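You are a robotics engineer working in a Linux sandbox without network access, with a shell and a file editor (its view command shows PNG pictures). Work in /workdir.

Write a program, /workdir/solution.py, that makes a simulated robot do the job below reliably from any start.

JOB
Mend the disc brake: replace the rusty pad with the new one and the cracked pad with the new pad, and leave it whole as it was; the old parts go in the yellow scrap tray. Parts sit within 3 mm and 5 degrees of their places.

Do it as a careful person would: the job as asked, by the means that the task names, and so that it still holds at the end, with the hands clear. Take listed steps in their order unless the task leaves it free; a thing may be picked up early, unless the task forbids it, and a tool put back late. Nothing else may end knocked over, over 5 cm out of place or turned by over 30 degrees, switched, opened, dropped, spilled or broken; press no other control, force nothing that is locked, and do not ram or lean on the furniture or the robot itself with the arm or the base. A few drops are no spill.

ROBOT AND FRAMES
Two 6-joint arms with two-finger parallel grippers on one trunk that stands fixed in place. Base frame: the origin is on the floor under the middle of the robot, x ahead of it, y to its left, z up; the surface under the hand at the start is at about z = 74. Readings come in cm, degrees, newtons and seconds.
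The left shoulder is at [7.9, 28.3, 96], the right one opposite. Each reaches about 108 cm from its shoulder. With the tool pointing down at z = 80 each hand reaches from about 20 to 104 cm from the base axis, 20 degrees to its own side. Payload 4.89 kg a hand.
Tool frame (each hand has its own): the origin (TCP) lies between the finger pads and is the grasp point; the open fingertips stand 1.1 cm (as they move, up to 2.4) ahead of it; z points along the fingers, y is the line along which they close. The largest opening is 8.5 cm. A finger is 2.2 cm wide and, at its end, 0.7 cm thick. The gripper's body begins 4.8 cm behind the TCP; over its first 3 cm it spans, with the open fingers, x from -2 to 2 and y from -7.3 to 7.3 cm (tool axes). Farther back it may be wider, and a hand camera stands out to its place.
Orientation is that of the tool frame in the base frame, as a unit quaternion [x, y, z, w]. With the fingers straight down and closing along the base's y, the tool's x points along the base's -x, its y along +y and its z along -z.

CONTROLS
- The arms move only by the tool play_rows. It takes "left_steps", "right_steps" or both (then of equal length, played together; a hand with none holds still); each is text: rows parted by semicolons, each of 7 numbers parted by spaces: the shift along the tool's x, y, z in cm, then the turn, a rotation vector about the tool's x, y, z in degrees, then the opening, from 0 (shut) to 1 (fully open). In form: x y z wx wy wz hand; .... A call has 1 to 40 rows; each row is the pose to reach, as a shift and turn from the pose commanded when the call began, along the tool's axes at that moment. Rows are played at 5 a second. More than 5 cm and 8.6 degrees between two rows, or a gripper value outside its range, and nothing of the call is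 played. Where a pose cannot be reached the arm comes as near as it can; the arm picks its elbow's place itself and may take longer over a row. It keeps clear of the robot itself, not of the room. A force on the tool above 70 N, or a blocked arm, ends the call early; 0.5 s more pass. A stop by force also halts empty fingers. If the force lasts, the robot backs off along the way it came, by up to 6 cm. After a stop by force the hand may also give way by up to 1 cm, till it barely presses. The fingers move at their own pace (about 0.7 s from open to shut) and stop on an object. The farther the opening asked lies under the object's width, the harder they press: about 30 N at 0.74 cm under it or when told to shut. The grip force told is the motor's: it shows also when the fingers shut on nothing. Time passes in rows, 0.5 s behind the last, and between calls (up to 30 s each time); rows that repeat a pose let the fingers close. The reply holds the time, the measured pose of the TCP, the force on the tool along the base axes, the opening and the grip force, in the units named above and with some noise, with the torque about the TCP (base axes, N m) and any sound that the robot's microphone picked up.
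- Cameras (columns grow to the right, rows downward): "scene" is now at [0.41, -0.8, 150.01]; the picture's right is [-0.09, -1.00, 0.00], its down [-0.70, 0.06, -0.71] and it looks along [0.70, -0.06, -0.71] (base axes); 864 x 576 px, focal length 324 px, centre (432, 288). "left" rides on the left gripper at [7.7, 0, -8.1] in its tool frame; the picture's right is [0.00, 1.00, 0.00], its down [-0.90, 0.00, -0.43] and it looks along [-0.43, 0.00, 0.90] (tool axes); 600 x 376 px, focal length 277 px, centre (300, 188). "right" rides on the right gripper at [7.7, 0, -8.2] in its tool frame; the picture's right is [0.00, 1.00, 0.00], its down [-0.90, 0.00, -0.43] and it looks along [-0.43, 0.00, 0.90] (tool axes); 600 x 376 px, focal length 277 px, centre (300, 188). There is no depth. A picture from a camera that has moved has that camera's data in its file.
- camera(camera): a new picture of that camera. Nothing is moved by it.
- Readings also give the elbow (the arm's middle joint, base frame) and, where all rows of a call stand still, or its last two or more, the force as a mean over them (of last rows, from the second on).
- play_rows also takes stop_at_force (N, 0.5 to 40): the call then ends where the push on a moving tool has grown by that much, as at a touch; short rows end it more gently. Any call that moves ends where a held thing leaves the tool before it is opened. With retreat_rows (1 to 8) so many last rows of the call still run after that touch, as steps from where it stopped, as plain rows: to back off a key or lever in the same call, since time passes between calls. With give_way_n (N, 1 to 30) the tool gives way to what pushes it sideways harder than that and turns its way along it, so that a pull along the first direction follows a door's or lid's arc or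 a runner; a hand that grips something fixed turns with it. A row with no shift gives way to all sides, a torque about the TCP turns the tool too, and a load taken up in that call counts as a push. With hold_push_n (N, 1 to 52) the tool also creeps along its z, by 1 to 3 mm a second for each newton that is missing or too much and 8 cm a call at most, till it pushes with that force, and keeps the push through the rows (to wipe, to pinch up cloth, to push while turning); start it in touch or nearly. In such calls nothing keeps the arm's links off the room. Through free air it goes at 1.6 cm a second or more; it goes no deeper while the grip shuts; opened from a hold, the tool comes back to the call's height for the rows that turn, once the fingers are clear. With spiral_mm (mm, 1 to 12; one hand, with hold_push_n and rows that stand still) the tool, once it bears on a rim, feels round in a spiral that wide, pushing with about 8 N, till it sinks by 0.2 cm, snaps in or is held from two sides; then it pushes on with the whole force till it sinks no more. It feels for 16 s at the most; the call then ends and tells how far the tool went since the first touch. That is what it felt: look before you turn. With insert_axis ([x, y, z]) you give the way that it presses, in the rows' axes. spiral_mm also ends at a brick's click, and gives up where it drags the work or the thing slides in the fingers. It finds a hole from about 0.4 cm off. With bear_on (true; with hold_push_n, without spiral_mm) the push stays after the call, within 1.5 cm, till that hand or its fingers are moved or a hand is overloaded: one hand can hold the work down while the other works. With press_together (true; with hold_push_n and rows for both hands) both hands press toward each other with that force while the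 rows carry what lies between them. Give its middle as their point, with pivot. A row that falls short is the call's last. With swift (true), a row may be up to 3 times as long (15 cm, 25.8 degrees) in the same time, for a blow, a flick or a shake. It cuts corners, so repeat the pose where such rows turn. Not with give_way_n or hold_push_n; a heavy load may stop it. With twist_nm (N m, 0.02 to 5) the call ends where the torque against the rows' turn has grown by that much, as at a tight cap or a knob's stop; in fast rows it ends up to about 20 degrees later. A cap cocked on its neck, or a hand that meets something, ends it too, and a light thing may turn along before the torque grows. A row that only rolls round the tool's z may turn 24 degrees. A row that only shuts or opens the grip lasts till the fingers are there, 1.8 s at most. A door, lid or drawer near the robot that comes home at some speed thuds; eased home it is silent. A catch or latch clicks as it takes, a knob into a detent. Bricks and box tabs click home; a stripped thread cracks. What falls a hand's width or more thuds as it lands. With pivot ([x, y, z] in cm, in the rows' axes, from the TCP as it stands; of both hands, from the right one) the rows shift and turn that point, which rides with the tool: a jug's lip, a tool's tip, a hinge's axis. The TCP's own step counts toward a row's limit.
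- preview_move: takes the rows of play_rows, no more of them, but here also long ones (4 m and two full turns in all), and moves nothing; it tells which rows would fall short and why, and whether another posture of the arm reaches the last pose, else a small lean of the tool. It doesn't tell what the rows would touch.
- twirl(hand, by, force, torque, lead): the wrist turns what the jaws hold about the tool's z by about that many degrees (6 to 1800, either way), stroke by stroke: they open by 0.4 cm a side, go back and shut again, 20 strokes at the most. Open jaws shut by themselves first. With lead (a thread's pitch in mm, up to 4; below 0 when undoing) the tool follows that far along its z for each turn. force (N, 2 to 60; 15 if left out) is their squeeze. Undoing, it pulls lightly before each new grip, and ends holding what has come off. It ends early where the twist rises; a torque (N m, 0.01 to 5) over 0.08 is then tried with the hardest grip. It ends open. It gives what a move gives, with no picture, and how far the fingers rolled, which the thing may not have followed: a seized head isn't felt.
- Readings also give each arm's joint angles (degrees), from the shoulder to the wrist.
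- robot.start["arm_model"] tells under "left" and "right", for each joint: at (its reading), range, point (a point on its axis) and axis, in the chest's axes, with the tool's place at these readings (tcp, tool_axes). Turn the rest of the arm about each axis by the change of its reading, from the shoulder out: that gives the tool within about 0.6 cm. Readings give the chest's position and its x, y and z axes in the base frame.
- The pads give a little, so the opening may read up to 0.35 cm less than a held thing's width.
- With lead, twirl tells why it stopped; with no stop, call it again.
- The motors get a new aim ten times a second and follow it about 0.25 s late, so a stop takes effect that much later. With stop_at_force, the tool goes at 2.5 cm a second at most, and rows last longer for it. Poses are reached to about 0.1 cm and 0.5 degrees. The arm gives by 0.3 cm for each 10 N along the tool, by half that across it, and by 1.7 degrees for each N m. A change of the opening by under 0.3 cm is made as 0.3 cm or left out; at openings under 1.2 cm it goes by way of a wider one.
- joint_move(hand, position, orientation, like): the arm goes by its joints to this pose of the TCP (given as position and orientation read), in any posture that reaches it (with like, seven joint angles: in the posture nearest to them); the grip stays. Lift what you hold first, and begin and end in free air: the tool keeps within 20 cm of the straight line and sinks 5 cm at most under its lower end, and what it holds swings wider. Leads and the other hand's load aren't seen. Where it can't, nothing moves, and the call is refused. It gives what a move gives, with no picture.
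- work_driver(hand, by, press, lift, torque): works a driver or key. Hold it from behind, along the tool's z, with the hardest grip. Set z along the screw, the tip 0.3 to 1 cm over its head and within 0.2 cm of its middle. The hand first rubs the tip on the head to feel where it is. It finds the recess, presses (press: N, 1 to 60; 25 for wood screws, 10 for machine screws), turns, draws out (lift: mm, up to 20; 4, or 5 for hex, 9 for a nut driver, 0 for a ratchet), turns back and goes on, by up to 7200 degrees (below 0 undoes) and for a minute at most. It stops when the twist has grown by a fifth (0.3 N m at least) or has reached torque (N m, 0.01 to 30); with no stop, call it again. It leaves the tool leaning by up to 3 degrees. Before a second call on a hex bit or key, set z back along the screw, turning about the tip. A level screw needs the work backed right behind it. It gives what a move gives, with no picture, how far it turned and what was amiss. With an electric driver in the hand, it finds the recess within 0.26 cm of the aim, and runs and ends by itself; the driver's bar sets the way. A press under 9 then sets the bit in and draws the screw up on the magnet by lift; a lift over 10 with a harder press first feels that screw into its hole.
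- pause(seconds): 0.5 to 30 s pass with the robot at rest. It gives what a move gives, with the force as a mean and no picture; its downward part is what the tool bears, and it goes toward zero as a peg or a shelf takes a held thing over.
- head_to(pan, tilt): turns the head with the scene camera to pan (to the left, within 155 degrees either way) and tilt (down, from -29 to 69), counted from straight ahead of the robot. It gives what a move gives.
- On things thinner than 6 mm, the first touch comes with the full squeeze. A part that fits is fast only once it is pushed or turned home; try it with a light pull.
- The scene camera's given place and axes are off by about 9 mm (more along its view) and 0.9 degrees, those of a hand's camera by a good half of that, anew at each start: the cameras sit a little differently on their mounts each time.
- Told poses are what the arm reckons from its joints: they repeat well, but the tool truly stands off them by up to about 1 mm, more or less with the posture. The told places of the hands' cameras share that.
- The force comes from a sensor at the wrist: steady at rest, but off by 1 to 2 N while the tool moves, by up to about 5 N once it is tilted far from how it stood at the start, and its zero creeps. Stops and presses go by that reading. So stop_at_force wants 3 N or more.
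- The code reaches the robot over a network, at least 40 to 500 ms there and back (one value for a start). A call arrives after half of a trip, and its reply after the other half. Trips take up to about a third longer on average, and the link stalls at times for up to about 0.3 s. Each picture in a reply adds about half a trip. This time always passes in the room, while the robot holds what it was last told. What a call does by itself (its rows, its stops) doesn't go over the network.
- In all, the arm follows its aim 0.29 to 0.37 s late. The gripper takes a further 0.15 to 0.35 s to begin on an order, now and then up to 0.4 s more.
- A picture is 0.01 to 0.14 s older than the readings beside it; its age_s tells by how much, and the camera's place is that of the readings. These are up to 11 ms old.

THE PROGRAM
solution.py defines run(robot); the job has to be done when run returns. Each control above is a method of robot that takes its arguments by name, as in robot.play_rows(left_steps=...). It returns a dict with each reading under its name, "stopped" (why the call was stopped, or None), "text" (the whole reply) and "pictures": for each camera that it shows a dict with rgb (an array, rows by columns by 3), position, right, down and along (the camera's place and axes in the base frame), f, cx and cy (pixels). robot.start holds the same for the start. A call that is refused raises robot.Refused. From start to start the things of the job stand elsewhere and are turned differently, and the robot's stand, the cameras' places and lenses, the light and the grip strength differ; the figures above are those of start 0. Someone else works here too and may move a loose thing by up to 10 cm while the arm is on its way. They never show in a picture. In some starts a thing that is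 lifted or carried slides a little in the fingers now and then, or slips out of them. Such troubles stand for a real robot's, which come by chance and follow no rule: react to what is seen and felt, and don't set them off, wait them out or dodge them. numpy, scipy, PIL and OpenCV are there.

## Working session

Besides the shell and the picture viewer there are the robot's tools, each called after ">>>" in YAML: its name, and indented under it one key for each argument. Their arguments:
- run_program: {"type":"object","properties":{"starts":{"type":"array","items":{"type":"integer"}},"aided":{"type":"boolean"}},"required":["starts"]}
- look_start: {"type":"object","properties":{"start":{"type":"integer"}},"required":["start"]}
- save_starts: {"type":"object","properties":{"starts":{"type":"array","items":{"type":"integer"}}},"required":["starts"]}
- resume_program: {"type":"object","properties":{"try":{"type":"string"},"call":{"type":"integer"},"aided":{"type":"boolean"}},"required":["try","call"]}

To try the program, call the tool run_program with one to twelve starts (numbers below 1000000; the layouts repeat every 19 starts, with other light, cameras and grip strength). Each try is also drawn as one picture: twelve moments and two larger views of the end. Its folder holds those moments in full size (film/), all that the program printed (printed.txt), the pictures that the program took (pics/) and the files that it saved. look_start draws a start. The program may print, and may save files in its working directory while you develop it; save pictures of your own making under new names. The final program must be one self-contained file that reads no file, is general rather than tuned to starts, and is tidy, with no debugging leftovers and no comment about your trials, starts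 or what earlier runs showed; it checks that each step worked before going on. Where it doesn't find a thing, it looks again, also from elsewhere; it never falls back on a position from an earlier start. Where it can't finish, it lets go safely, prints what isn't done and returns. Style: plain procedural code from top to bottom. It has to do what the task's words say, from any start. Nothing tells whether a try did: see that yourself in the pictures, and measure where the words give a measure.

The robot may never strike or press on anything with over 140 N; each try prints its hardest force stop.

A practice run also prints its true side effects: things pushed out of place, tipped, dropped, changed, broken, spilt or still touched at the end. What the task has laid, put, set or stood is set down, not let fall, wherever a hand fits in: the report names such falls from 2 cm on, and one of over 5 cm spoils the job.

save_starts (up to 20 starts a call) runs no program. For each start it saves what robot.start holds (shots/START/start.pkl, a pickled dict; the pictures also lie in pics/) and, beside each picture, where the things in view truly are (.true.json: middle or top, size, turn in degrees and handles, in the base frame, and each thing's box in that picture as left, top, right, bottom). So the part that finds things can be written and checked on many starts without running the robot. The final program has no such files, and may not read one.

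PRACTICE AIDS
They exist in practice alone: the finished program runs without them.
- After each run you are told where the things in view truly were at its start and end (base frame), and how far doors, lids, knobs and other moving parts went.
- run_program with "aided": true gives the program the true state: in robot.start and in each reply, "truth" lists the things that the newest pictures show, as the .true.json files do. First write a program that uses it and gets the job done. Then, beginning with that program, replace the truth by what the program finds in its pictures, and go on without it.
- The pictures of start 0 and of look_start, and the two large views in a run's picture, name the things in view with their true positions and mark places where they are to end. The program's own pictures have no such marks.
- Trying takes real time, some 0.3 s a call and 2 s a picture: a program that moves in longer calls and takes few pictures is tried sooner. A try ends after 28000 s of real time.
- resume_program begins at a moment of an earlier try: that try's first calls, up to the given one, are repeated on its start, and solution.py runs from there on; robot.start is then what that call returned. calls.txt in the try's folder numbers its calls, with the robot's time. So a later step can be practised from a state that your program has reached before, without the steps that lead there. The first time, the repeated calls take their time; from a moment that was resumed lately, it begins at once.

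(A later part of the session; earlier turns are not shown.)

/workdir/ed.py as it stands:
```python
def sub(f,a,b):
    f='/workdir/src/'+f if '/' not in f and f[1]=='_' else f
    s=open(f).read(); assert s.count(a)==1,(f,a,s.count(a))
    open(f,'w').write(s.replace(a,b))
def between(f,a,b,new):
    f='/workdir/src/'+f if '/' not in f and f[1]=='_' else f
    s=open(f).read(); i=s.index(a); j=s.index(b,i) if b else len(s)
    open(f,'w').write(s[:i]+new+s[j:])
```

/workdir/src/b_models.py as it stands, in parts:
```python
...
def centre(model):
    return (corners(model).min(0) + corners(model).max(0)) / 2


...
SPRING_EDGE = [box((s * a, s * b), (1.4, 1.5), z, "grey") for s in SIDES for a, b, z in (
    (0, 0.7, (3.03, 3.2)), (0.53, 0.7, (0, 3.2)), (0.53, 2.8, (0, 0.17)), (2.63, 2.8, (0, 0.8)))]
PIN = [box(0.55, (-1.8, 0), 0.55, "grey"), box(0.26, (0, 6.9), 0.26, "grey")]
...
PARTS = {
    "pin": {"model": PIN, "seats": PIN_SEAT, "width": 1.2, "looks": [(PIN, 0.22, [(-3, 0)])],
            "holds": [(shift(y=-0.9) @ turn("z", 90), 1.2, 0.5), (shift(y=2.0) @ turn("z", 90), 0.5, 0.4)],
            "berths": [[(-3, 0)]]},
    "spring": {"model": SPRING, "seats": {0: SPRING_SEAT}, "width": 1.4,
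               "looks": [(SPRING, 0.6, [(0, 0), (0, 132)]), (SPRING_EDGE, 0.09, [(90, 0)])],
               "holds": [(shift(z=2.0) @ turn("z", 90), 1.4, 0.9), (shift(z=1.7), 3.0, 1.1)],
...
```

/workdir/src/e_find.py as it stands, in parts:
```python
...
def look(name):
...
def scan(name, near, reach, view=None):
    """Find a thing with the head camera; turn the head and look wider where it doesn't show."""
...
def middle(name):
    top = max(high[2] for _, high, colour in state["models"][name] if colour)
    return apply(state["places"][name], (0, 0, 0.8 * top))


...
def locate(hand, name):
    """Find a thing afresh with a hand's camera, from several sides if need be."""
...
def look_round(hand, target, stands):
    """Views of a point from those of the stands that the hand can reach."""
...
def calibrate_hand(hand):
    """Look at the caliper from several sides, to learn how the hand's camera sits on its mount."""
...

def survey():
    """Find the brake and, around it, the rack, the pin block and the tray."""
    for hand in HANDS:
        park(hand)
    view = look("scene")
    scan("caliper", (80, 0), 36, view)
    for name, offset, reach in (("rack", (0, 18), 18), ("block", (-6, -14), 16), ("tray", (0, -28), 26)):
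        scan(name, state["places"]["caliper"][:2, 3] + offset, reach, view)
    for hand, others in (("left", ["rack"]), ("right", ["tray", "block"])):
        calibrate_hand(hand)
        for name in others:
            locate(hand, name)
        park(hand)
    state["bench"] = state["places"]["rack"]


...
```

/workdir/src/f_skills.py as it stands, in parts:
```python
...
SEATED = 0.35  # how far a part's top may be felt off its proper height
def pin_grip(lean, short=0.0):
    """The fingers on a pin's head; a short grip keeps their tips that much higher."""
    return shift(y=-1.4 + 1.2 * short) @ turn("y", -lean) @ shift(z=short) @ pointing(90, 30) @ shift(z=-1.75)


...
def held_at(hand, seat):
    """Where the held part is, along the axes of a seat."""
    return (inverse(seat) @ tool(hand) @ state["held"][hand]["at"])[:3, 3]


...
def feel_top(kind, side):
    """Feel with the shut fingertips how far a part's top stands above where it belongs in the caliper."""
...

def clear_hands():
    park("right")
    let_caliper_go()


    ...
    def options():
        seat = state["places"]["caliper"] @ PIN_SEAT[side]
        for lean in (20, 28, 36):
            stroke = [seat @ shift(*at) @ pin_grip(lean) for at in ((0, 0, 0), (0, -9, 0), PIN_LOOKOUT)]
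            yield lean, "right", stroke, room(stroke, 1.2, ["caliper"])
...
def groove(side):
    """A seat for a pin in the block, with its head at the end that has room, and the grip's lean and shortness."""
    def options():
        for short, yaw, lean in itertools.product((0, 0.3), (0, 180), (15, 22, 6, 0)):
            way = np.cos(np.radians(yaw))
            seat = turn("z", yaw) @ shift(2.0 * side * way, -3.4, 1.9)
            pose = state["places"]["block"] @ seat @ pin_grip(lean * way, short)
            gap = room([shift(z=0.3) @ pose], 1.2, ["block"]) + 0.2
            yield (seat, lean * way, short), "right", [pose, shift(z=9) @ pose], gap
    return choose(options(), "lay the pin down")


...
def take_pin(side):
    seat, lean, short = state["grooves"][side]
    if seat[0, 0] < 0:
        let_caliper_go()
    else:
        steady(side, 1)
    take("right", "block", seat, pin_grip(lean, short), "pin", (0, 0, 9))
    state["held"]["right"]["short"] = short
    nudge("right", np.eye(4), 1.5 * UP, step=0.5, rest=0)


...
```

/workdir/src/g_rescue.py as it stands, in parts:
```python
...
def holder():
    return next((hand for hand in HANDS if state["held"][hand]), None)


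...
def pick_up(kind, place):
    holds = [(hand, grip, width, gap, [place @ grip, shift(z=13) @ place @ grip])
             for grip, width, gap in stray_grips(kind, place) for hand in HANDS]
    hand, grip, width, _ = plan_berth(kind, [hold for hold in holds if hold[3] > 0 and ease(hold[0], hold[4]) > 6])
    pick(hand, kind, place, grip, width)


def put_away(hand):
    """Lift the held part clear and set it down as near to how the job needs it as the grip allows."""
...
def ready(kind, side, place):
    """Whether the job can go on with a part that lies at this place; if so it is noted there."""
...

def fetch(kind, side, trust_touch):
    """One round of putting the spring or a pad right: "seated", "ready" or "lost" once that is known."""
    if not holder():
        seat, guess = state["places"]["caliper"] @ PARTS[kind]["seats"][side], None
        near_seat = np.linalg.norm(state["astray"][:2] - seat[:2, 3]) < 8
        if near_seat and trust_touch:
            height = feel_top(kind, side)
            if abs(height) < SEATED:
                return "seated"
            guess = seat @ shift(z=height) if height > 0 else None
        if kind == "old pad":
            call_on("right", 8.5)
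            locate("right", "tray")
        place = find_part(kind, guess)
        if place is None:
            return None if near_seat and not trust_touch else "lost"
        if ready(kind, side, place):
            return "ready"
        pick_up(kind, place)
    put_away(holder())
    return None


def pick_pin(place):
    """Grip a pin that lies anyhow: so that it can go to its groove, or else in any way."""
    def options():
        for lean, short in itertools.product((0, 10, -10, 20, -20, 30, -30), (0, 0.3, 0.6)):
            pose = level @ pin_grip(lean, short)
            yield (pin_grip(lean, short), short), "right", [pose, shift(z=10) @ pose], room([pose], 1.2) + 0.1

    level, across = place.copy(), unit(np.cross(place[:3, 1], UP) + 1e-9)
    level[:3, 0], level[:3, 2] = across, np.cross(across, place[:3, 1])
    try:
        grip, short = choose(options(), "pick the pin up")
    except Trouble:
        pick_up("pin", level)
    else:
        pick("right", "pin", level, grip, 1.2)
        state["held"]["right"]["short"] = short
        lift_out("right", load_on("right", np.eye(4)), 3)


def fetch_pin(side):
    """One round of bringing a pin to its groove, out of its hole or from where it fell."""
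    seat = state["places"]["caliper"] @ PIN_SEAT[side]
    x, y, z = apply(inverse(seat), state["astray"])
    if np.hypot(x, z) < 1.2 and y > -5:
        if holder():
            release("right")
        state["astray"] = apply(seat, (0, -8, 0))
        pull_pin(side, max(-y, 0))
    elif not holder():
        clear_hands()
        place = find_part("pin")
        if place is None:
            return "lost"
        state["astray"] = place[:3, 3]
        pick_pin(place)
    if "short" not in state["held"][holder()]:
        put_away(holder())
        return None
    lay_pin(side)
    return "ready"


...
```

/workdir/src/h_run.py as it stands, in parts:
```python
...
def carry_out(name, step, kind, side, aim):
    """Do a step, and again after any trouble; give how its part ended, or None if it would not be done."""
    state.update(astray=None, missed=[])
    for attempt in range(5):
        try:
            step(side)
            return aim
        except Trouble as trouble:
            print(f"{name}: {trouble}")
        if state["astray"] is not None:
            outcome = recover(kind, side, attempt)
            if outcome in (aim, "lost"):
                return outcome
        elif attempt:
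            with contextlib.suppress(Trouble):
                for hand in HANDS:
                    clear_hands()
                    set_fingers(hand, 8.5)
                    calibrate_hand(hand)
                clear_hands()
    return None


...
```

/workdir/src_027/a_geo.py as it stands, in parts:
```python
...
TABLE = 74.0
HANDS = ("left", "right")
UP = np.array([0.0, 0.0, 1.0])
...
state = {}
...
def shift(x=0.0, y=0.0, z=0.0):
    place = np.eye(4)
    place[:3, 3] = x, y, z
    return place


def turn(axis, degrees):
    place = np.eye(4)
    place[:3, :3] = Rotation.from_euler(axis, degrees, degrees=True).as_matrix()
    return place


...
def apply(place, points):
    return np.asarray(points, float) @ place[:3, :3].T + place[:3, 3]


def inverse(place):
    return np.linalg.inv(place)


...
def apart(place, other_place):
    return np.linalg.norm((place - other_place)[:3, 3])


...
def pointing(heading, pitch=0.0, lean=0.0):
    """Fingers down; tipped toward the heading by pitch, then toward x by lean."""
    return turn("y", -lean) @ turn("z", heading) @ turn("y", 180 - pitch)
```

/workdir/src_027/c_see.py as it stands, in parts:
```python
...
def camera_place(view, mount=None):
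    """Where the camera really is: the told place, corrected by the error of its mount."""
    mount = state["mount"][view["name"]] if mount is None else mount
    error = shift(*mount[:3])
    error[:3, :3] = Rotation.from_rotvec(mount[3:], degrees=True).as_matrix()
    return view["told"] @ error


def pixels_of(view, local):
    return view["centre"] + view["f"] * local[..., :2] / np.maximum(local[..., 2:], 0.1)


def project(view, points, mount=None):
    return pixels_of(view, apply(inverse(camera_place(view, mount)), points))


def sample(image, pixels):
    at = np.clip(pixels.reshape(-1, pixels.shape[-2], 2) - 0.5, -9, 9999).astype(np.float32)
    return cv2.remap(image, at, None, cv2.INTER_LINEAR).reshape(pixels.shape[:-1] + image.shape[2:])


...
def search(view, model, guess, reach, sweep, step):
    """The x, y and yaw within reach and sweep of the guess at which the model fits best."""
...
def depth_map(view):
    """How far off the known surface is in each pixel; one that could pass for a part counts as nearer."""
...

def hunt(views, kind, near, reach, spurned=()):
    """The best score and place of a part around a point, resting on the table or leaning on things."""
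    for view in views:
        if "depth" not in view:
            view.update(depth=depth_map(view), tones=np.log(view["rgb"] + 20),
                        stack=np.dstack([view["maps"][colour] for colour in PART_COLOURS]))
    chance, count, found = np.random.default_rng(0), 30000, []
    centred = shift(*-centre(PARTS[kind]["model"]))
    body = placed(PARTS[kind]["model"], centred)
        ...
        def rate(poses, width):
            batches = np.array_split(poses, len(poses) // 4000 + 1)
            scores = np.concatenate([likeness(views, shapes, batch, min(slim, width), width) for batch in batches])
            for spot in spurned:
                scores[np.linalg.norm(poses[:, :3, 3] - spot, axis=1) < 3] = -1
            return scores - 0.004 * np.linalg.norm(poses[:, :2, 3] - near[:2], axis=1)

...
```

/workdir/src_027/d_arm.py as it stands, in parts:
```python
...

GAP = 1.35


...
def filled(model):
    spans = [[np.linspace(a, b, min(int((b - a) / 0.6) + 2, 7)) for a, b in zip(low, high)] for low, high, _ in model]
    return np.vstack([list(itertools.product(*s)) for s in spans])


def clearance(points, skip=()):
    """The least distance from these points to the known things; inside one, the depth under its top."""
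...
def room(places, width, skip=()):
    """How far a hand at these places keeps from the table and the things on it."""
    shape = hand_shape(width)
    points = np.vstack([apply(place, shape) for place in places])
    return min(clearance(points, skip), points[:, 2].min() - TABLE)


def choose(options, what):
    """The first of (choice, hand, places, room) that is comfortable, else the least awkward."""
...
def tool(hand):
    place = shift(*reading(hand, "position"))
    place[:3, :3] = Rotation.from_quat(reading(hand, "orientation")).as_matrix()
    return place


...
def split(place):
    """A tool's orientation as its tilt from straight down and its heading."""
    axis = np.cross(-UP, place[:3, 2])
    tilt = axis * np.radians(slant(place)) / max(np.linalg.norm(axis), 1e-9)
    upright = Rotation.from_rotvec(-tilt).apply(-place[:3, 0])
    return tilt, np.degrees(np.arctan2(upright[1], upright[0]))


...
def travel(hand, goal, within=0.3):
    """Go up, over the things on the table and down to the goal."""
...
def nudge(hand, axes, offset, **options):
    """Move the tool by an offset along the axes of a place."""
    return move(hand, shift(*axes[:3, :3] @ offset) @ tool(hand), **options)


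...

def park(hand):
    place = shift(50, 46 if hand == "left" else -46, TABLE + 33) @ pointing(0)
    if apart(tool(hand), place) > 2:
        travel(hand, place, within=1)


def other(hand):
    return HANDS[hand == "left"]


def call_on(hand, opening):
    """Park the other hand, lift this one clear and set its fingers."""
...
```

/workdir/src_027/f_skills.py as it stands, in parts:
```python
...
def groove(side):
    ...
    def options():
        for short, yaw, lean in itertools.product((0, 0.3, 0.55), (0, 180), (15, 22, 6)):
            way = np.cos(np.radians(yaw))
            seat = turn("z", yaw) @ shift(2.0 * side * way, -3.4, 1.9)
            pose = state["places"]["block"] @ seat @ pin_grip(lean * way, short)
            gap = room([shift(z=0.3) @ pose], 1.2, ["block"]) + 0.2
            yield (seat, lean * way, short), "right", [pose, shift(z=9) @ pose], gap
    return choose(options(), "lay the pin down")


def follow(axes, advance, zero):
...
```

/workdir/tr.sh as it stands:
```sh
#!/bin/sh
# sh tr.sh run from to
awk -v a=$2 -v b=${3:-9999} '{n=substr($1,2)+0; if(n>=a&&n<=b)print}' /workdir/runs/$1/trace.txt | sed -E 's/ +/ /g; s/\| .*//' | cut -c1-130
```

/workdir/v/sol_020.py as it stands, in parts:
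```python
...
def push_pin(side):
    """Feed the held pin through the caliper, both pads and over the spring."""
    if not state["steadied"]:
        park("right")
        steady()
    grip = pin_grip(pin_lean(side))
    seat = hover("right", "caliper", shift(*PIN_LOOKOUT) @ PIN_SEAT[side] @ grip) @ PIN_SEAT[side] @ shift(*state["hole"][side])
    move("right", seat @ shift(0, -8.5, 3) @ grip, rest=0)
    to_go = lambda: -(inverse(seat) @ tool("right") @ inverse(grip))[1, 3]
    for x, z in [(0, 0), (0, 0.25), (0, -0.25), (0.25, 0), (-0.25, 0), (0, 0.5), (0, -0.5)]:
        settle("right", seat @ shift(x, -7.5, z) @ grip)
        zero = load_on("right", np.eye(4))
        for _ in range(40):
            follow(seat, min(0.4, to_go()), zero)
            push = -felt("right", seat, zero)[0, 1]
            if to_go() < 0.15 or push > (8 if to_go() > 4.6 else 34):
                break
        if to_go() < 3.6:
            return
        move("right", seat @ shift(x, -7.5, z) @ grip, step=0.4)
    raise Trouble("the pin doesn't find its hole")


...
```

```bash
cd /workdir; cat > t24.py <<'E'
import glob,re,sys
for d in sorted(glob.glob('runs/02[3-9]_*')+glob.glob('runs/03*')):
    try: T=open(d+'/trace.txt').read().split('\n')
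    except: continue
    out=[];cur=None
    for l in T:
        if '== pull_pin' in l: cur={'F':[],'s':l.split()[3],'sim':'','g':''}
        if cur is None: continue
        if 'SIMSLIDE' in l: cur['sim']=' SIM'+l.split()[-1]
        if ' grasp r' in l: cur['g']=l.split()[-1]
        m=re.search(r'follow r .*o(\S+) F\[(.*)\]',l)
        if m: cur['F'].append(float(m.group(2).split()[1]))
        m=re.search(r'inhand pad pin \[(.*)\]',l)
        if m and cur['F']:
            out.append('%s g%s F%.0f dy%.2f%s'%(cur['s'],cur['g'],max(cur['F']),float(m.group(1).split()[1]),cur['sim'])); cur=None
    print(d[5:],int(d.split('start')[1])%19,' | '.join(out[:2]))
E
python t24.py
```

```text
023_start11 11 -1 g36 F8 dy-0.04 | 1 g37 F14 dy-0.01
023_start12 12 -1 g36 F14 dy-0.06 | 1 g37 F10 dy-0.03
023_start13 13 -1 g38 F12 dy-0.16 | 1 g39 F17 dy0.01
023_start14 14 -1 g43 F13 dy-0.03 | 1 g43 F8 dy0.05
023_start15 15 -1 g39 F13 dy0.00 | 1 g39 F12 dy-0.03
023_start16 16 -1 g38 F17 dy-0.14 | 1 g37 F17 dy-0.16
023_start17 17 -1 g41 F12 dy0.01 | 1 g41 F16 dy0.01
023_start18 18 -1 g37 F9 dy-0.04 | 1 g37 F13 dy-0.07
023_start4 4 -1 g37 F15 dy0.02 | 1 g37 F16 dy0.08
023_start6 6 -1 g29 F11 dy-0.10 | 1 g28 F17 dy0.22
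023_start7 7 -1 g30 F14 dy-0.09 | 1 g30 F8 dy-0.03
023_start9 9 -1 g31 F15 dy-0.07 | 1 g31 F12 dy-0.03
024_start18 18 -1 g37 F9 dy-0.04 | 1 g37 F13 dy-0.07
025_start21 2 -1 g35 F14 dy-0.04 | 1 g35 F8 dy-0.03
025_start22 3 -1 g42 F16 dy-0.10 | 1 g42 F15 dy-0.13
025_start24 5 -1 g42 F12 dy0.04 | 1 g42 F11 dy-0.07
025_start26 7 -1 g35 F17 dy0.15 | 1 g35 F12 dy0.22
025_start28 9 -1 g38 F12 dy-0.13 | 1 g38 F15 dy-0.19
025_start30 11 -1 g35 F15 dy0.11 | 1 g35 F14 dy0.02
025_start32 13 
025_start35 16 -1 g42 F11 dy-0.13 | 1 g43 F18 dy-0.11
026_start38 0 
026_start39 1 
026_start40 2 
026_start42 4 
026_start44 6 
026_start45 7 
026_start47 9 
026_start49 11 
026_start51 13 
026_start53 15 
027_start57 0 -1 g34 F8 dy-0.08 | 1 g34 F16 dy0.12
027_start58 1 -1 g40 F13 dy0.12 | 1 g40 F10 dy0.10
027_start61 4 -1 g40 F14 dy0.05 | 1 g40 F20 dy0.54
027_start62 5 -1 g40 F15 dy-0.01 | 1 g40 F14 dy0.06
027_start64 7 -1 g33 F12 dy0.03 | 1 g33 F13 dy-0.08
027_start65 8 -1 g36 F17 dy0.31 | 1 g37 F13 dy0.21
027_start68 11 -1 g36 F15 dy0.00 | 1 g36 F12 dy0.07
027_start69 12 -1 g39 F13 dy0.07 | 1 g39 F14 dy0.00
027_start72 15 -1 g34 F12 dy-0.05 | 1 g34 F16 dy-0.04
027_start74 17 -1 g43 F15 dy0.09 | 1 g44 F11 dy0.03
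028_start118 4 -1 g39 F15 dy0.05 | 1 g38 F12 dy0.09
028_start77 1 -1 g39 F14 dy0.16 | 1 g39 F18 dy0.25
028_start80 4 -1 g29 F12 dy0.08 | 1 g29 F19 dy0.63
028_start81 5 -1 g35 F10 dy0.12 | 1 g35 F16 dy1.06 SIM0.74
028_start84 8 -1 g44 F18 dy-0.09 | 1 g44 F16 dy-0.11
028_start87 11 -1 g36 F17 dy0.90 SIM0.74 | 1 g35 F14 dy0.73 SIM0.64
028_start91 15 -1 g38 F14 dy-0.05 | 1 g39 F12 dy0.60 SIM0.45
028_start99 4 -1 g30 F20 dy0.95 SIM0.64 | 1 g31 F18 dy0.04
```

```bash
cd /workdir; sh tr.sh 028_start80 88 130 | grep -v refine; echo; sh tr.sh 028_start99 88 145 | grep -v refine
```

```text
#91 sight right caliper True 
#93 move r [ 1.43 -5.64 9.84] o2.55 F[-1. 0.1 -2.7] T [ 0.14 -0.2 -0.1 ] 
#94 close_on True right w1.2 slant36 o1.22 off [-0.06 0.01 0.04]
#94 grasp r [ 1.95 -3.38 8.45] o1.22 F[-1. 0.1 -2.7] grip 29
#95 follow r [ 1.98 -3.38 8.44] o1.22 F[-2.2 2.5 -2.8]
#96 follow r [ 1.96 -3.38 8.44] o1.22 F[-1.1 6.6 -2.8]
#97 follow r [ 1.95 -3.39 8.43] o1.22 F[-0.6 8.9 -2.8]
#98 follow r [ 1.94 -3.39 8.44] o1.22 F[ 0.2 11.2 -2.8]
#99 follow r [ 1.93 -3.41 8.46] o1.22 F[-0.9 15.2 -2.9]
#100 follow r [ 1.93 -3.42 8.46] o1.22 F[-0.3 17.6 -2.9]
#101 follow r [ 1.89 -3.63 8.5 ] o1.22 F[ 0.2 18.3 -2.9]
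#102 follow r [ 1.89 -4.07 8.51] o1.22 F[-0.8 18.2 -2.9]
#103 follow r [ 1.93 -4.61 8.51] o1.22 F[-1.2 18.2 -2.9]
#104 follow r [ 1.89 -5.14 8.47] o1.22 F[-0.7 18.7 -3. ]
#105 follow r [ 1.89 -5.63 8.52] o1.22 F[-0.4 18.9 -2.8]
#106 follow r [ 1.94 -6.14 8.53] o1.22 F[-1.7 18.5 -2.8]
#107 follow r [ 1.92 -6.56 8.55] o1.22 F[-1.2 18.4 -2.9]
#108 follow r [ 1.92 -7.63 8.5 ] o1.18 F[-1.3 12.9 -3.1]
#109 follow r [ 2.01 -8.39 8.51] o1.18 F[-1. 1.1 -2.9]
#110 follow r [ 2.01 -8.88 8.45] o1.18 F[-1. 1. -2.8]
#111 follow r [ 2.01 -10.03 8.51] o1.18 F[-0.9 1.3 -2.9]
#112 follow r [ 2.06 -11.28 8.52] o1.18 F[-1.1 1.2 -2.9]
#113 follow r [ 2.05 -12.5 8.51] o1.18 F[-1.1 1.1 -3.2]
#113 == lay_pin 1 t=289
#121 inhand pad pin [-0.16 0.63 -0.1 ] 2.0 89
#121 sight right block True 
#123 move r [-10.32 -7.16 2.5 ] o1.22 F[1.3 0.9 3.9] T [ 0.09 0.25 -0.08] STOP
#123 lower 0.59
#125 move r [-10.22 -6.31 2.41] o1.22 F[1.8 0.1 4. ] T [ 0.16 0.3 -0.11] STOP
#125 lower 0.50
#127 move r [-10.33 -6.86 2.42] o1.22 F[1.5 0.2 2.2] T [ 0.12 0.25 -0.1 ] STOP
#130 == carry_out take out the spring spring 0 ready t=336

#89 sight right caliper True 
#91 move r [ 1.41 -5.71 9.83] o2.48 F[0.9 1.2 1.6] T [-0.24 0.09 -0.02] 
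#92 close_on True right w1.2 slant36 o1.19 off [-0.05 -0.05 0.02]
#92 grasp r [ 1.94 -3.44 8.43] o1.19 F[1.8 1.4 1.6] grip 31
#93 follow r [ 1.94 -3.44 8.43] o1.19 F[2.3 3.9 1.6]
#94 follow r [ 1.96 -3.44 8.42] o1.19 F[1.4 7.8 1.6]
#95 follow r [ 1.96 -3.44 8.42] o1.19 F[ 1.7 10.2 1.6]
#96 follow r [ 1.94 -3.45 8.43] o1.19 F[ 2.6 14.2 1.6]
#97 follow r [ 1.95 -3.46 8.43] o1.19 F[ 1.3 16.6 1.6]
#98 follow r [ 1.96 -3.61 8.44] o1.19 F[ 1.2 17.3 2. ]
#99 follow r [ 1.94 -4.04 8.41] o1.19 F[ 1.6 17.2 2. ]
#100 follow r [ 1.96 -4.55 8.43] o1.19 F[ 1.3 17.1 1.6]
#101 follow r [ 1.96 -5.09 8.42] o1.19 F[ 1.1 17.1 1.6]
#102 follow r [ 1.95 -5.57 8.48] o1.19 F[ 1. 17.5 1.6]
#103 follow r [ 1.91 -6.09 8.48] o1.19 F[ 0.8 17. 1.5]
#104 follow r [ 1.95 -6.55 8.49] o1.19 F[ 1.6 17.5 1.6]
#105 follow r [ 2.04 -7.84 8.45] o1.19 F[1.2 2.4 1.7]
#106 follow r [ 2.02 -8.38 8.49] o1.19 F[1. 2. 2.2]
#107 follow r [ 2.06 -8.89 8.49] o1.19 F[0.9 2.4 1.8]
#108 follow r [ 2. -10.02 8.51] o1.19 F[1.5 2. 1.3]
#109 follow r [ 1.99 -11.24 8.5 ] o1.19 F[1.1 1.5 1.9]
#110 follow r [ 2.04 -12.43 8.53] o1.19 F[0.5 2.2 2. ]
#110 == lay_pin 1 t=275
#114 inhand pad pin [ 0. 0.04 -0.11] -179.0 90
#114 sight right block True 
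#117 move r [-10.93 -14.05 3.62] o1.19 F[0.7 1.8 2.3] T [-0.29 0.13 0.03] STOP
#117 lower 1.72
#121 move r [-11.08 -14.76 2.86] o1.19 F[0.7 0.6 2.5] T [-0.29 0.14 0.04] STOP
#121 lower 0.97
#123 move r [-10.99 -14.1 2.94] o1.19 F[0.8 1.2 0.7] T [-0.32 0.1 0.01] STOP
#126 TROUBLE in lay_pin the pin misses its groove
#126 == recover pin 1 0 t=301
#126 == fetch_pin 1 t=301
#131 == find_part pin t=318
#134 MOVED yellow scrap tray [ 70.6 -19.9 75.5] [70.7, -19.0, 75.5]
#139 hunt pin n3 r7 0.88 [73.14 -9.8 76.48] sl106 err 0.45 true pad pin tilt 76
#139 == pick_pin t=341
#143 move r [-11.23 -15.42 6.08] o2.59 F[ 0.1 0.4 -0.3] T [-0.07 0.04 0. ] 
#144 close_on True right w1.2 slant2 o1.19 off [-0.04 0.08 -0.09]
```

```bash
cd /workdir; sh tr.sh 028_start91 298 700 | grep -v "refine\|   move" | awk '!/hunt/ || $6>0.55' | head -70
```

```text
#299 sight left spring True 
#301 move l [-13.18 17.61 4.1 ] o2.80 F[ 0.1 -0.6 -0. ] T [ 0.1 -0.03 0.02] 
#302 close_on True left w1.4 slant8 o1.40 off [ 0.04 -0.03 0.05]
#302 grasp l [-13.2 17.44 0.05] o1.40 F[ 0.2 -0.6 0. ] grip 39
#304 move l [-13.18 17.43 0.98] o1.40 F[ 1.3 -0.7 -1.1] T [ 0.08 0.18 -0.03] 
#305 SIMDROP spring [73.71 27.57 87.02]
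#307 == recover spring 0 0 t=908
#307 == fetch spring 0 True t=908
#307 == find_part spring t=908
#315 hunt spring n3 r7 0.68 [74.06 20.02 75.7 ] sl177 err 0.42 true pad spring tilt 173
#322 hunt spring n3 r20 0.60 [74.2 11.17 77.91] sl83 err 8.92 true pad spring tilt 173
#329 hunt spring n3 r20 0.59 [80.72 29.39 76.91] sl103 err 11.94 true pad spring tilt 173
#336 hunt spring n3 r3 0.65 [80.91 29.64 76.8 ] sl105 err 12.25 true pad spring tilt 173
#343 hunt spring n3 r20 0.56 [74.06 20.08 76.02] sl177 err 0.55 true pad spring tilt 173
#350 hunt spring n3 r3 0.65 [74.04 20.02 75.86] sl176 err 0.43 true pad spring tilt 173
#350 hunt spring n3 r20 0.60 [85.09 22.53 78.3 ] sl10 err 11.99 true pad spring tilt 173
#357 hunt spring n3 r3 0.61 [85.26 22.59 78.16] sl6 err 12.14 true pad spring tilt 173
#364 hunt spring n3 r20 0.60 [83.14 30.94 78.82] sl103 err 14.93 true pad spring tilt 173
#371 hunt spring n3 r3 0.60 [83.86 29.04 77.28] sl94 err 13.83 true pad spring tilt 173
#371 hunt spring n3 r20 0.56 [80.74 25.97 76.97] sl112 err 9.45 true pad spring tilt 173
#378 hunt spring n3 r3 0.66 [80.89 26.98 76.89] sl105 err 10.23 true pad spring tilt 173
#385 hunt spring n3 r20 0.64 [88.11 10.36 83.53] sl22 err 18.92 true pad spring tilt 173
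#392 hunt spring n3 r3 0.81 [88.18 11.16 83.18] sl6 err 18.45 true pad spring tilt 173
#392 == pick_up spring t=1300
#392 plan_berth left w1.4 slant50 at [73.61 27.58 74. ] sl0
#397 move l [ 0.38 2.87 11.73] o2.75 F[ 0.6 -2.9 3.2] T [ 0.1 0.04 -0.18] STOP
#398 close_on False left w1.4 slant54 o2.75 off [-0.21 5.83 3.98]
#398 TROUBLE in pick_up the spring can't be gripped where it lies
#398 == fetch spring 0 False t=1340
#398 == find_part spring t=1340
#407 hunt spring n3 r7 0.68 [74.07 20.03 75.72] sl176 err 0.43 true pad spring tilt 173
#414 hunt spring n3 r20 0.61 [74.52 10.74 76.93] sl104 err 9.18 true pad spring tilt 173
#421 hunt spring n3 r3 0.60 [77.14 9.74 82.07] sl78 err 12.40 true pad spring tilt 173
#421 hunt spring n3 r20 0.62 [77.54 14.59 76.14] sl150 err 6.49 true pad spring tilt 173
#428 hunt spring n3 r3 0.62 [74.13 20.13 76.09] sl172 err 0.67 true pad spring tilt 173
#435 hunt spring n3 r20 0.56 [74.08 20.09 76.03] sl176 err 0.58 true pad spring tilt 173
#442 hunt spring n3 r3 0.65 [74.04 19.99 75.82] sl176 err 0.41 true pad spring tilt 173
#442 hunt spring n3 r20 0.59 [85.2 23.11 77.87] sl10 err 12.16 true pad spring tilt 173
#449 hunt spring n3 r3 0.61 [85.46 22.99 77.41] sl14 err 12.30 true pad spring tilt 173
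#456 hunt spring n3 r20 0.56 [83.55 30.57 77.75] sl77 err 14.73 true pad spring tilt 173
#463 hunt spring n3 r3 0.58 [83.84 28.42 77.63] sl129 err 13.45 true pad spring tilt 173
#470 hunt spring n3 r3 0.67 [80.9 27.78 76.9 ] sl101 err 10.81 true pad spring tilt 173
#477 hunt spring n3 r20 0.63 [87.92 10.47 84.18] sl30 err 19.01 true pad spring tilt 173
#484 hunt spring n3 r3 0.80 [88.23 11.08 83.12] sl9 err 18.50 true pad spring tilt 173
#484 hunt spring n3 r20 0.60 [87.91 11.76 81.32] sl150 err 17.27 true pad spring tilt 173
#491 hunt spring n3 r3 0.78 [88.06 11.1 83.41] sl4 err 18.48 true pad spring tilt 173
#520 hunt spring n3 r20 0.58 [ 87.78 -20.98 78.32] sl15 err 26.64 true relief spring tilt 0
#527 hunt spring n3 r3 0.88 [ 88.59 -22.72 75.84] sl173 err 25.18 true relief spring tilt 0
#527 == pick_up spring t=1920
#527 TROUBLE in plan_berth no arm has the reach and the room to put the spring right
#527 == fetch spring 0 True t=1920
#527 == find_part spring t=1920
#535 hunt spring n3 r7 0.69 [73.98 20.05 75.81] sl179 err 0.39 true pad spring tilt 173
#542 hunt spring n3 r20 0.57 [80.65 28.83 77.07] sl103 err 11.48 true pad spring tilt 173
#549 hunt spring n3 r3 0.65 [80.87 27.03 77.08] sl99 err 10.28 true pad spring tilt 173
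#549 hunt spring n3 r20 0.56 [74.06 20.11 75.98] sl176 err 0.55 true pad spring tilt 173
#556 hunt spring n3 r3 0.66 [74.01 20.01 75.87] sl176 err 0.41 true pad spring tilt 173
#563 hunt spring n3 r20 0.61 [85.47 23.36 77.33] sl24 err 12.41 true pad spring tilt 173
#570 hunt spring n3 r3 0.62 [85.26 22.66 78.07] sl4 err 12.15 true pad spring tilt 173
#570 hunt spring n3 r20 0.60 [78.05 9.1 76.77] sl116 err 11.60 true pad spring tilt 173
#577 hunt spring n3 r3 0.60 [77.91 10.43 76.29] sl10 err 10.29 true pad spring tilt 173
#584 hunt spring n3 r20 0.58 [83.56 30.16 77.77] sl78 err 14.45 true pad spring tilt 173
#591 hunt spring n3 r3 0.60 [83.92 29.93 76.97] sl94 err 14.45 true pad spring tilt 173
#598 hunt spring n3 r3 0.63 [83.83 24.35 77.64] sl128 err 11.27 true pad spring tilt 173
#605 hunt spring n3 r20 0.62 [88.03 10.11 82.15] sl151 err 18.46 true pad spring tilt 173
#612 hunt spring n3 r3 0.81 [88.12 11.09 83.31] sl5 err 18.48 true pad spring tilt 173
#619 hunt spring n3 r3 0.89 [99.67 13.37 76.88] sl30 err 26.78 true pad spring tilt 173
#619 == pick_up spring t=2347
#619 plan_berth left w1.4 slant0 at [73.61 27.58 74. ] sl0
#624 move l [10.74 1.42 4.68] o2.80 F[-0.5 -1.6 1.5] T [0.25 0.07 0.16] 
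```

```bash
cd /workdir; sh tr.sh 028_start84 455 1200 | grep -v "refine\|   move" | awk '!/hunt/ || $6>0.6' | head -90
```

```text
#455 close_on True right w1.4 slant0 o1.41 off [-0.01 -0.03 0.04]
#455 grasp r [-24.84 7.81 0.04] o1.41 F[ 0.8 -0.7 0.8] grip 44
#457 move r [-24.83 7.85 1.04] o1.41 F[ 0.7 -0.7 -0.1] T [ 0.09 0.1 -0.04] 
#459 SIMDROP spring [73.85 4.13 87.99]
#461 == recover spring 0 0 t=1638
#461 == fetch spring 0 True t=1638
#461 == find_part spring t=1638
#469 hunt spring n3 r7 0.82 [73.4 0.18 77.67] sl57 err 28.63 true pad spring tilt 0
#469 == pick_up spring t=1664
#469 plan_berth right w1.4 slant40 at [68.56 12.58 74. ] sl0
#475 move r [-13.53 0.43 4.91] o2.80 F[ 5.9 -2.8 2.5] T [0.04 0.42 0.34] 
#478 close_on False right w1.4 slant47 o2.80 off [-0.5 -5.18 4.7 ]
#478 TROUBLE in pick_up the spring can't be gripped where it lies
#478 == fetch spring 0 False t=1707
#478 == find_part spring t=1707
#487 hunt spring n3 r7 0.82 [72.91 -0.39 77.76] sl60 err 28.95 true pad spring tilt 0
#494 hunt spring n3 r20 0.78 [75.07 -3.56 77.13] sl134 err 32.69 true pad spring tilt 0
#503 hunt spring n3 r3 0.62 [75.81 -1.84 79.39] sl81 err 31.67 true pad spring tilt 0
#503 hunt spring n3 r20 0.77 [72.64 -1.59 77.19] sl30 err 29.91 true pad spring tilt 0
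#510 hunt spring n3 r3 0.62 [74.31 -1.57 76.52] sl17 err 30.54 true pad spring tilt 0
#524 hunt spring n3 r3 0.61 [74.5 -8.53 78.25] sl84 err 37.10 true pad spring tilt 0
#531 hunt spring n3 r3 0.85 [83.83 -9.4 83.84] sl8 err 42.82 true pad spring tilt 0
#531 == pick_up spring t=1927
#531 plan_berth right w1.4 slant50 at [68.56 12.58 74. ] sl0
#535 move r [ 0.19 -0.62 11.37] o2.75 F[ 5.9 -2. 2.3] T [0.04 0.58 0.52] 
#538 close_on False right w1.4 slant43 o2.72 off [-2.65 -4.05 5.09]
#538 TROUBLE in pick_up the spring can't be gripped where it lies
#538 == fetch spring 0 True t=1966
#538 == find_part spring t=1966
#546 hunt spring n3 r7 0.80 [72.47 -1.65 76.78] sl30 err 29.89 true pad spring tilt 0
#553 hunt spring n3 r20 0.77 [77.17 -1.23 76.49] sl128 err 31.58 true pad spring tilt 0
#562 hunt spring n3 r3 0.62 [78.23 -3.17 78.21] sl87 err 33.88 true pad spring tilt 0
#562 hunt spring n3 r20 0.76 [74.95 -3.79 77.08] sl131 err 32.84 true pad spring tilt 0
#590 hunt spring n3 r3 0.64 [75.83 -1.63 79.95] sl86 err 31.56 true pad spring tilt 0
#604 hunt spring n3 r3 0.86 [83.86 -9.37 84. ] sl11 err 42.84 true pad spring tilt 0
#619 hunt spring n3 r20 0.64 [61.38 26. 75.6 ] sl0 err 0.18 true pad spring tilt 0
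#626 hunt spring n3 r3 0.77 [61.35 25.97 75.6 ] sl0 err 0.15 true pad spring tilt 0
#641 hunt spring n3 r20 0.71 [ 81.13 -35.85 77.01] sl10 err 65.00 true pad spring tilt 0
#648 hunt spring n3 r3 0.80 [ 79.73 -36.91 76.34] sl137 err 65.59 true pad spring tilt 0
#692 hunt spring n3 r3 0.66 [103.81 -22.1 75.59] sl132 err 64.26 true pad spring tilt 0
#706 hunt spring n3 r3 0.82 [ 79.56 -36.97 76.43] sl139 err 24.68 true relief spring tilt 0
#706 == pick_up spring t=2738
#706 TROUBLE in plan_berth no arm has the reach and the room to put the spring right
#706 == fetch spring 0 False t=2738
#706 == find_part spring t=2738
#714 hunt spring n3 r7 0.80 [73.76 0.52 77.52] sl88 err 28.47 true pad spring tilt 0
#721 hunt spring n3 r20 0.72 [74.93 -3.55 77.58] sl135 err 32.64 true pad spring tilt 0
#729 hunt spring n3 r20 0.74 [72.68 -1.49 77.36] sl33 err 29.84 true pad spring tilt 0
#750 hunt spring n3 r3 0.63 [74.62 -7.37 77.18] sl96 err 36.00 true pad spring tilt 0
#757 hunt spring n3 r3 0.76 [81.24 0.47 76.64] sl17 err 32.47 true pad spring tilt 0
#771 hunt spring n3 r3 0.84 [83.82 -9.38 83.94] sl8 err 42.81 true pad spring tilt 0
#778 hunt spring n3 r3 0.85 [83.8 -9.62 83.73] sl7 err 42.97 true pad spring tilt 0
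#786 hunt spring n3 r20 0.64 [61.39 25.98 75.6 ] sl0 err 0.19 true pad spring tilt 0
#793 hunt spring n3 r3 0.78 [61.39 25.98 75.6 ] sl0 err 0.20 true pad spring tilt 0
#808 hunt spring n3 r20 0.70 [ 81.22 -35.9 76.97] sl12 err 65.07 true pad spring tilt 0
#815 hunt spring n3 r3 0.80 [ 79.73 -36.9 76.28] sl137 err 65.57 true pad spring tilt 0
#815 == pick_up spring t=3233
#815 plan_berth right w3.0 slant45 at [67.24 12.59 76.29] sl55
#820 move r [ 14.48 -25.39 4.47] o4.40 F[ 4.3 -1.2 4. ] T [0.24 0.47 0.25] STOP
#821 close_on False right w3.0 slant38 o4.40 off [-0.02 -4.36 5.45]
#821 TROUBLE in pick_up the spring can't be gripped where it lies
#821 == fetch spring 0 True t=3264
#821 == find_part spring t=3264
#830 hunt spring n3 r7 0.79 [77.07 -0.43 77.45] sl77 err 30.88 true pad spring tilt 0
#837 hunt spring n3 r20 0.74 [72.78 -1.14 77.69] sl33 err 29.58 true pad spring tilt 0
#846 hunt spring n3 r20 0.75 [75.2 -3.57 76.75] sl134 err 32.74 true pad spring tilt 0
#867 hunt spring n3 r3 0.61 [74.38 -8.4 78.23] sl82 err 36.93 true pad spring tilt 0
#875 hunt spring n3 r3 0.66 [80.26 7.95 77.69] sl11 err 26.34 true pad spring tilt 0
#883 hunt spring n3 r20 0.65 [83.92 -9.72 83.19] sl22 err 43.01 true pad spring tilt 0
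#890 hunt spring n3 r3 0.83 [83.9 -9.45 83.88] sl10 err 42.90 true pad spring tilt 0
#905 hunt spring n3 r20 0.66 [61.38 25.97 75.6 ] sl0 err 0.18 true pad spring tilt 0
#912 hunt spring n3 r3 0.76 [61.32 25.93 75.6 ] sl0 err 0.14 true pad spring tilt 0
#927 hunt spring n3 r20 0.72 [ 81.22 -35.71 76.9 ] sl10 err 64.89 true pad spring tilt 0
#934 hunt spring n3 r3 0.78 [ 79.75 -36.77 76.41] sl138 err 65.46 true pad spring tilt 0
#978 hunt spring n3 r3 0.67 [103.83 -22.13 75.59] sl132 err 64.30 true pad spring tilt 0
#985 hunt spring n3 r3 0.62 [103.8 -22.05 75.59] sl132 err 64.21 true pad spring tilt 0
#999 hunt spring n3 r3 0.82 [ 79.71 -36.82 76.41] sl140 err 24.85 true relief spring tilt 0
#1006 hunt spring n3 r3 0.82 [ 79.64 -36.79 76.42] sl137 err 24.87 true relief spring tilt 0
#1013 hunt spring n3 r20 0.70 [ 84.01 -56.03 75.6 ] sl0 err 11.18 true relief spring tilt 0
#1020 hunt spring n3 r3 0.77 [ 84.07 -56.18 75.59] sl132 err 11.17 true relief spring tilt 0
#1027 hunt spring n3 r3 0.73 [ 84. -56.19 75.59] sl132 err 11.10 true relief spring tilt 0
#1027 == pick_up spring t=4186
#1027 plan_berth left w3.0 slant50 at [68.56 12.58 74. ] sl0
#1033 move l [-11.22 4.01 4.46] o4.40 F[-0.1 -0.2 2.8] T [0.24 0.16 0.01] 
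#1036 close_on False left w3.0 slant36 o4.35 off [-0.29 4.06 5.68]
#1036 TROUBLE in pick_up the spring can't be gripped where it lies
#1036 == fetch spring 0 False t=4228
#1036 == find_part spring t=4228
#1045 hunt spring n3 r7 0.83 [73.44 0.2 77.71] sl59 err 28.63 true pad spring tilt 0
#1052 hunt spring n3 r20 0.77 [75.48 -3.21 76.9 ] sl103 err 32.54 true pad spring tilt 0
```

```bash
cd /workdir; cp -r src src_028; cat > /tmp/p3.py <<'E'
import sys; sys.path.insert(0,'/workdir')
from ed import *
# pins
sub('f_skills.py','-1.4 + 1.2 * short','-1.4 + 0.9 * short')
between('f_skills.py','        for short, yaw, lean in itertools.product((0, 0.3)','    return choose(options(), "lay the pin down")','''        for short, yaw, lean in itertools.product((0, 0.3, 0.55), (0, 180), (15, 22, 6)):
            way = np.cos(np.radians(yaw))
            seat = turn("z", yaw) @ shift(2.0 * side * way, -3.4, 1.9)
            place = state["places"]["block"] @ seat
            pose = place @ pin_grip(lean * way, short)
            if clearance(apply(place, filled(PIN)), ["block"]) > 0.3:
                gap = room([shift(z=0.3) @ pose], 1.2, ["block"]) + 0.2
                yield (seat, lean * way, short), "right", [pose, shift(z=9) @ pose], gap
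''')
sub('f_skills.py','''    state["held"]["right"]["short"] = short
    nudge("right", np.eye(4), 1.5 * UP''','''    state["held"]["right"]["short"] = short + held_at("right", state["places"]["block"] @ seat)[2]
    nudge("right", np.eye(4), 1.5 * UP''')
sub('g_rescue.py','''state["held"]["right"]["short"] = short
''','''state["held"]["right"]["short"] = short + held_at("right", level)[2]
''')
between('d_arm.py','def park(hand):','def other(','''def park(hand):
    """Take a hand out of the way; with a load it stays low and over the table."""
    x, y, z = (68, 32, 18) if state["held"][hand] else (50, 46, 33)
    place = shift(x, y if hand == "left" else -y, TABLE + z) @ pointing(0)
    if apart(tool(hand), place) > 2:
        travel(hand, place, within=1)


''')
sub('d_arm.py','GAP = 1.35\n','GAP = 1.35  # how much wider than a part the fingers open\n')
sub('b_models.py','[(0, 0), (0, 132)]), (SPRING_EDGE','[(0, 0), (0, 132), (0, 180)]), (SPRING_EDGE')
# change detection
sub('c_see.py','''def hunt(views''','''def novelty(points):
    """For each point: 1 where the head camera sees a change, -1 where it sees none, 0 where it can't see."""
    view = state["changes"]
    local = apply(inverse(camera_place(view)), points)
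    changed, depth = (sample(view[name], pixels_of(view, local)[None])[0] for name in ("changed", "depth"))
    return np.where(changed > 0.5, 1, -1 * (local[:, 2] < depth))


def hunt(views''')
sub('c_see.py','near, reach, spurned=()):','near, reach, spurned):')
sub('c_see.py','- spot, axis=1) < 3] = -1','- spot, axis=1) < 2.5] = -1')
sub('c_see.py','return scores - 0.004 *','return scores + 0.2 * novelty(poses[:, :3, 3]) - 0.004 *')
between('e_find.py','def survey():',None,'''def overview():
    """The head camera's view of the table, with both hands out of the way."""
    clear_hands()
    state["reply"] = state["robot"].head_to(pan=-5, tilt=45)
    return look("scene")


def survey():
    """Find the brake and, around it, the rack, the pin block and the tray; learn how the cameras sit."""
    view = overview()
    scan("caliper", (80, 0), 36, view)
    for name, offset, reach in (("rack", (0, 18), 18), ("block", (-6, -14), 16), ("tray", (0, -28), 26)):
        scan(name, state["places"]["caliper"][:2, 3] + offset, reach, view)
    pixels = project(view, [middle(name) for name in state["places"]])
    for hand, others in (("left", ["rack"]), ("right", ["tray", "block"])):
        calibrate_hand(hand)
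        for name in others:
            locate(hand, name)
        park(hand)
    errors = lambda mount: np.r_[(project(view, [middle(name) for name in state["places"]], mount) - pixels).ravel(), mount]
    state["mount"]["scene"] = least_squares(errors, np.zeros(6), loss="soft_l1").x
    state["bench"] = state["places"]["rack"]


def changed_spots(lost):
    """Spots on the table that look other than before the step, the nearest to a point first."""
    view = state["changes"] = overview()
    difference = cv2.GaussianBlur(np.log(view["rgb"] + 20) - np.log(state["before"]["rgb"] + 20), (0, 0), 1.0)
    changed = (np.linalg.norm(difference, axis=2) > 0.2).astype(np.float32)
    view.update(changed=cv2.dilate(changed, np.ones((5, 5))), depth=cv2.erode(depth_map(view), np.ones((3, 3))))
    grid = apply(state["bench"], list(itertools.product(range(-26, 24), range(-66, 22), [1.5])))
    spots = [lost]
    for spot in sorted(grid[novelty(grid) > 0], key=lambda spot: np.linalg.norm(spot - lost)):
        if np.linalg.norm(spots - spot, axis=1).min() > 7:
            spots.append(spot)
    return spots


def study(spot, distance):
    """Three views of a spot on the table, by the hand on its side."""
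    hand = HANDS[int(spot[1] < 4)]
    call_on(hand, 8.5)
    return look_round(hand, spot, [(distance, 0, 0), (distance - 2, 75, 15), (distance - 2, -75, 15)])


def candidates(kind, spurned):
    """Scores and places for a stray part: where it was lost, where something has changed, then all over the table."""
    lost = np.r_[state["astray"][:2], TABLE + 2]
    for near in changed_spots(lost)[:6]:
        views = study(near, 27)
        if views:
            yield hunt(views, kind, near, 7, spurned)
    grid = apply(state["bench"], [(x, y, 2) for x in (-12, 12) for y in (14, -10, -34, -58)])
    for near in [lost, *sorted(grid, key=lambda spot: np.linalg.norm(spot - lost))]:
        views = study(near, 42)
        for _ in range(2 if views else 0):
            score, place = hunt(views, kind, near, 20, spurned)
            if score < 0.52:
                break
            spot = apply(place, centre(PARTS[kind]["model"]))
            yield hunt(study(spot, 27) or views, kind, spot, 3, spurned)
            spurned = [*spurned, spot]


def find_part(kind, guess=None, spurned=()):
    """The place of a stray part: the first sure one, else a guess from touch or the likeliest; None if there is none."""
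    best = (0.65, None) if guess is None else (0.8, guess)
    for score, place in candidates(kind, spurned):
        misses = sum(apart(place, missed) < 3 for missed in state["missed"])
        best = max(best, (score - 0.08 * misses, place), key=lambda entry: entry[0])
        if best[0] > 0.87:
            break
    return best[1]

''')
between('g_rescue.py','def fetch(kind','def pick_pin','''def fetch(kind, side, trust_touch):
    """One round of putting the spring or a pad right: "seated", "ready" or "lost" once that is known."""
    if not holder():
        seat = state["places"]["caliper"] @ PARTS[kind]["seats"][side]
        height = feel_top(kind, side) if np.linalg.norm(state["astray"][:2] - seat[:2, 3]) < 8 else -np.inf
        if trust_touch and abs(height) < SEATED:
            return "seated"
        if kind == "old pad":
            call_on("right", 8.5)
            locate("right", "tray")
        guess = seat @ shift(z=height) if trust_touch and height > 0 else None
        place = find_part(kind, guess, [apply(seat, centre(PARTS[kind]["model"]))] if height < SEATED else [])
        if place is None:
            return "seated" if abs(height) < SEATED else "lost"
        if ready(kind, side, place):
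            return "ready"
        pick_up(kind, place)
    put_away(holder())
    return None


''')
sub('g_rescue.py','''        clear_hands()
        place = find_part("pin")''','''        place = find_part("pin")''')
sub('h_run.py','''        try:
            step(side)''','''        try:
            if not state["steadied"]:
                state["before"] = overview()
            step(side)''')
E
python /tmp/p3.py; python t5.py 2>&1 | cut -c1-75 | sed -n '2p;5,6p'; grep -n "park(\|clear_hands" src/*.py | cut -c1-110; sed -n 1,40p t21.py
```

```text
1 pin20(e34 g3.8) gr1/15/0.0(e62 g0.8) gr1/22/0.0(e62 g0.6) spr l-90/0[-13.
4 pin20(e59 g5.9) gr-1/-15/0.0(e57 g0.8) gr-1/-22/0.6(e53 g0.6) spr l-90/0[
5 pin20(e48 g6.7) gr1/6/0.0(e59 g0.7) gr1/6/0.0(e59 g0.6) spr l-90/8[-13.  
src/d_arm.py:219:def park(hand):
src/d_arm.py:233:    park(other(hand))
src/e_find.py:78:            park(hand)
src/e_find.py:127:    clear_hands()
src/e_find.py:143:        park(hand)
src/f_skills.py:166:    park("right")
src/f_skills.py:195:    park("left")
src/f_skills.py:198:def clear_hands():
src/f_skills.py:199:    park("right")
src/f_skills.py:389:    clear_hands()
src/f_skills.py:402:    park(other(hand))
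src/f_skills.py:452:    park(other(hand))
src/f_skills.py:484:    park(other(hand))
src/h_run.py:66:                    clear_hands()
src/h_run.py:69:                clear_hands()
src/h_run.py:80:    for action in (lambda: park("right"), let_caliper_go):
# from each resting pose on the first free spot, is there a way to 'ready' in every layout?
from dev import *
import dev,sys
got={}
def fake(hand,kind,place,grip,width): got.update(hand=hand,grip=grip,width=width,place=place); raise Trouble('ok')
dev.pick=fake
for s in map(int,sys.argv[1].split(',')):
    o=str(s)
    for kind,(x,y) in (('spring',(0,132)),('spring',(90,0)),('new pad',(90,0)),('new pad',(-90,0)),('old pad',(90,0))):
      for yaw in (0,90):
        setup(s); state['bench']=state['places']['rack']; m=PARTS[kind]['model']
        if kind!='spring': state['places']['spring']=free_spots()[0]
        t=turn('y',y)@turn('x',x)@shift(*-centre(m)); p=free_spots()[0]@turn('z',yaw)@shift(z=-apply(t,corners(m))[:,2].min())@t
        for n in range(4):
            if ready(kind,1 if kind!='spring' else 0,p): break
            try: pick_up(kind,p)
            except Trouble as e:
                if str(e)!='ok': n=9; break
            p=plan_berth(kind,[(got['hand'],got['grip'],got['width'],1,[])])[3]
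            if kind=='spring' and slant(p)>120: p=on_table(*flat(p))
        o+=' %s%d:%d'%(kind[0],x+y,n)
    print(o,flush=True)
```

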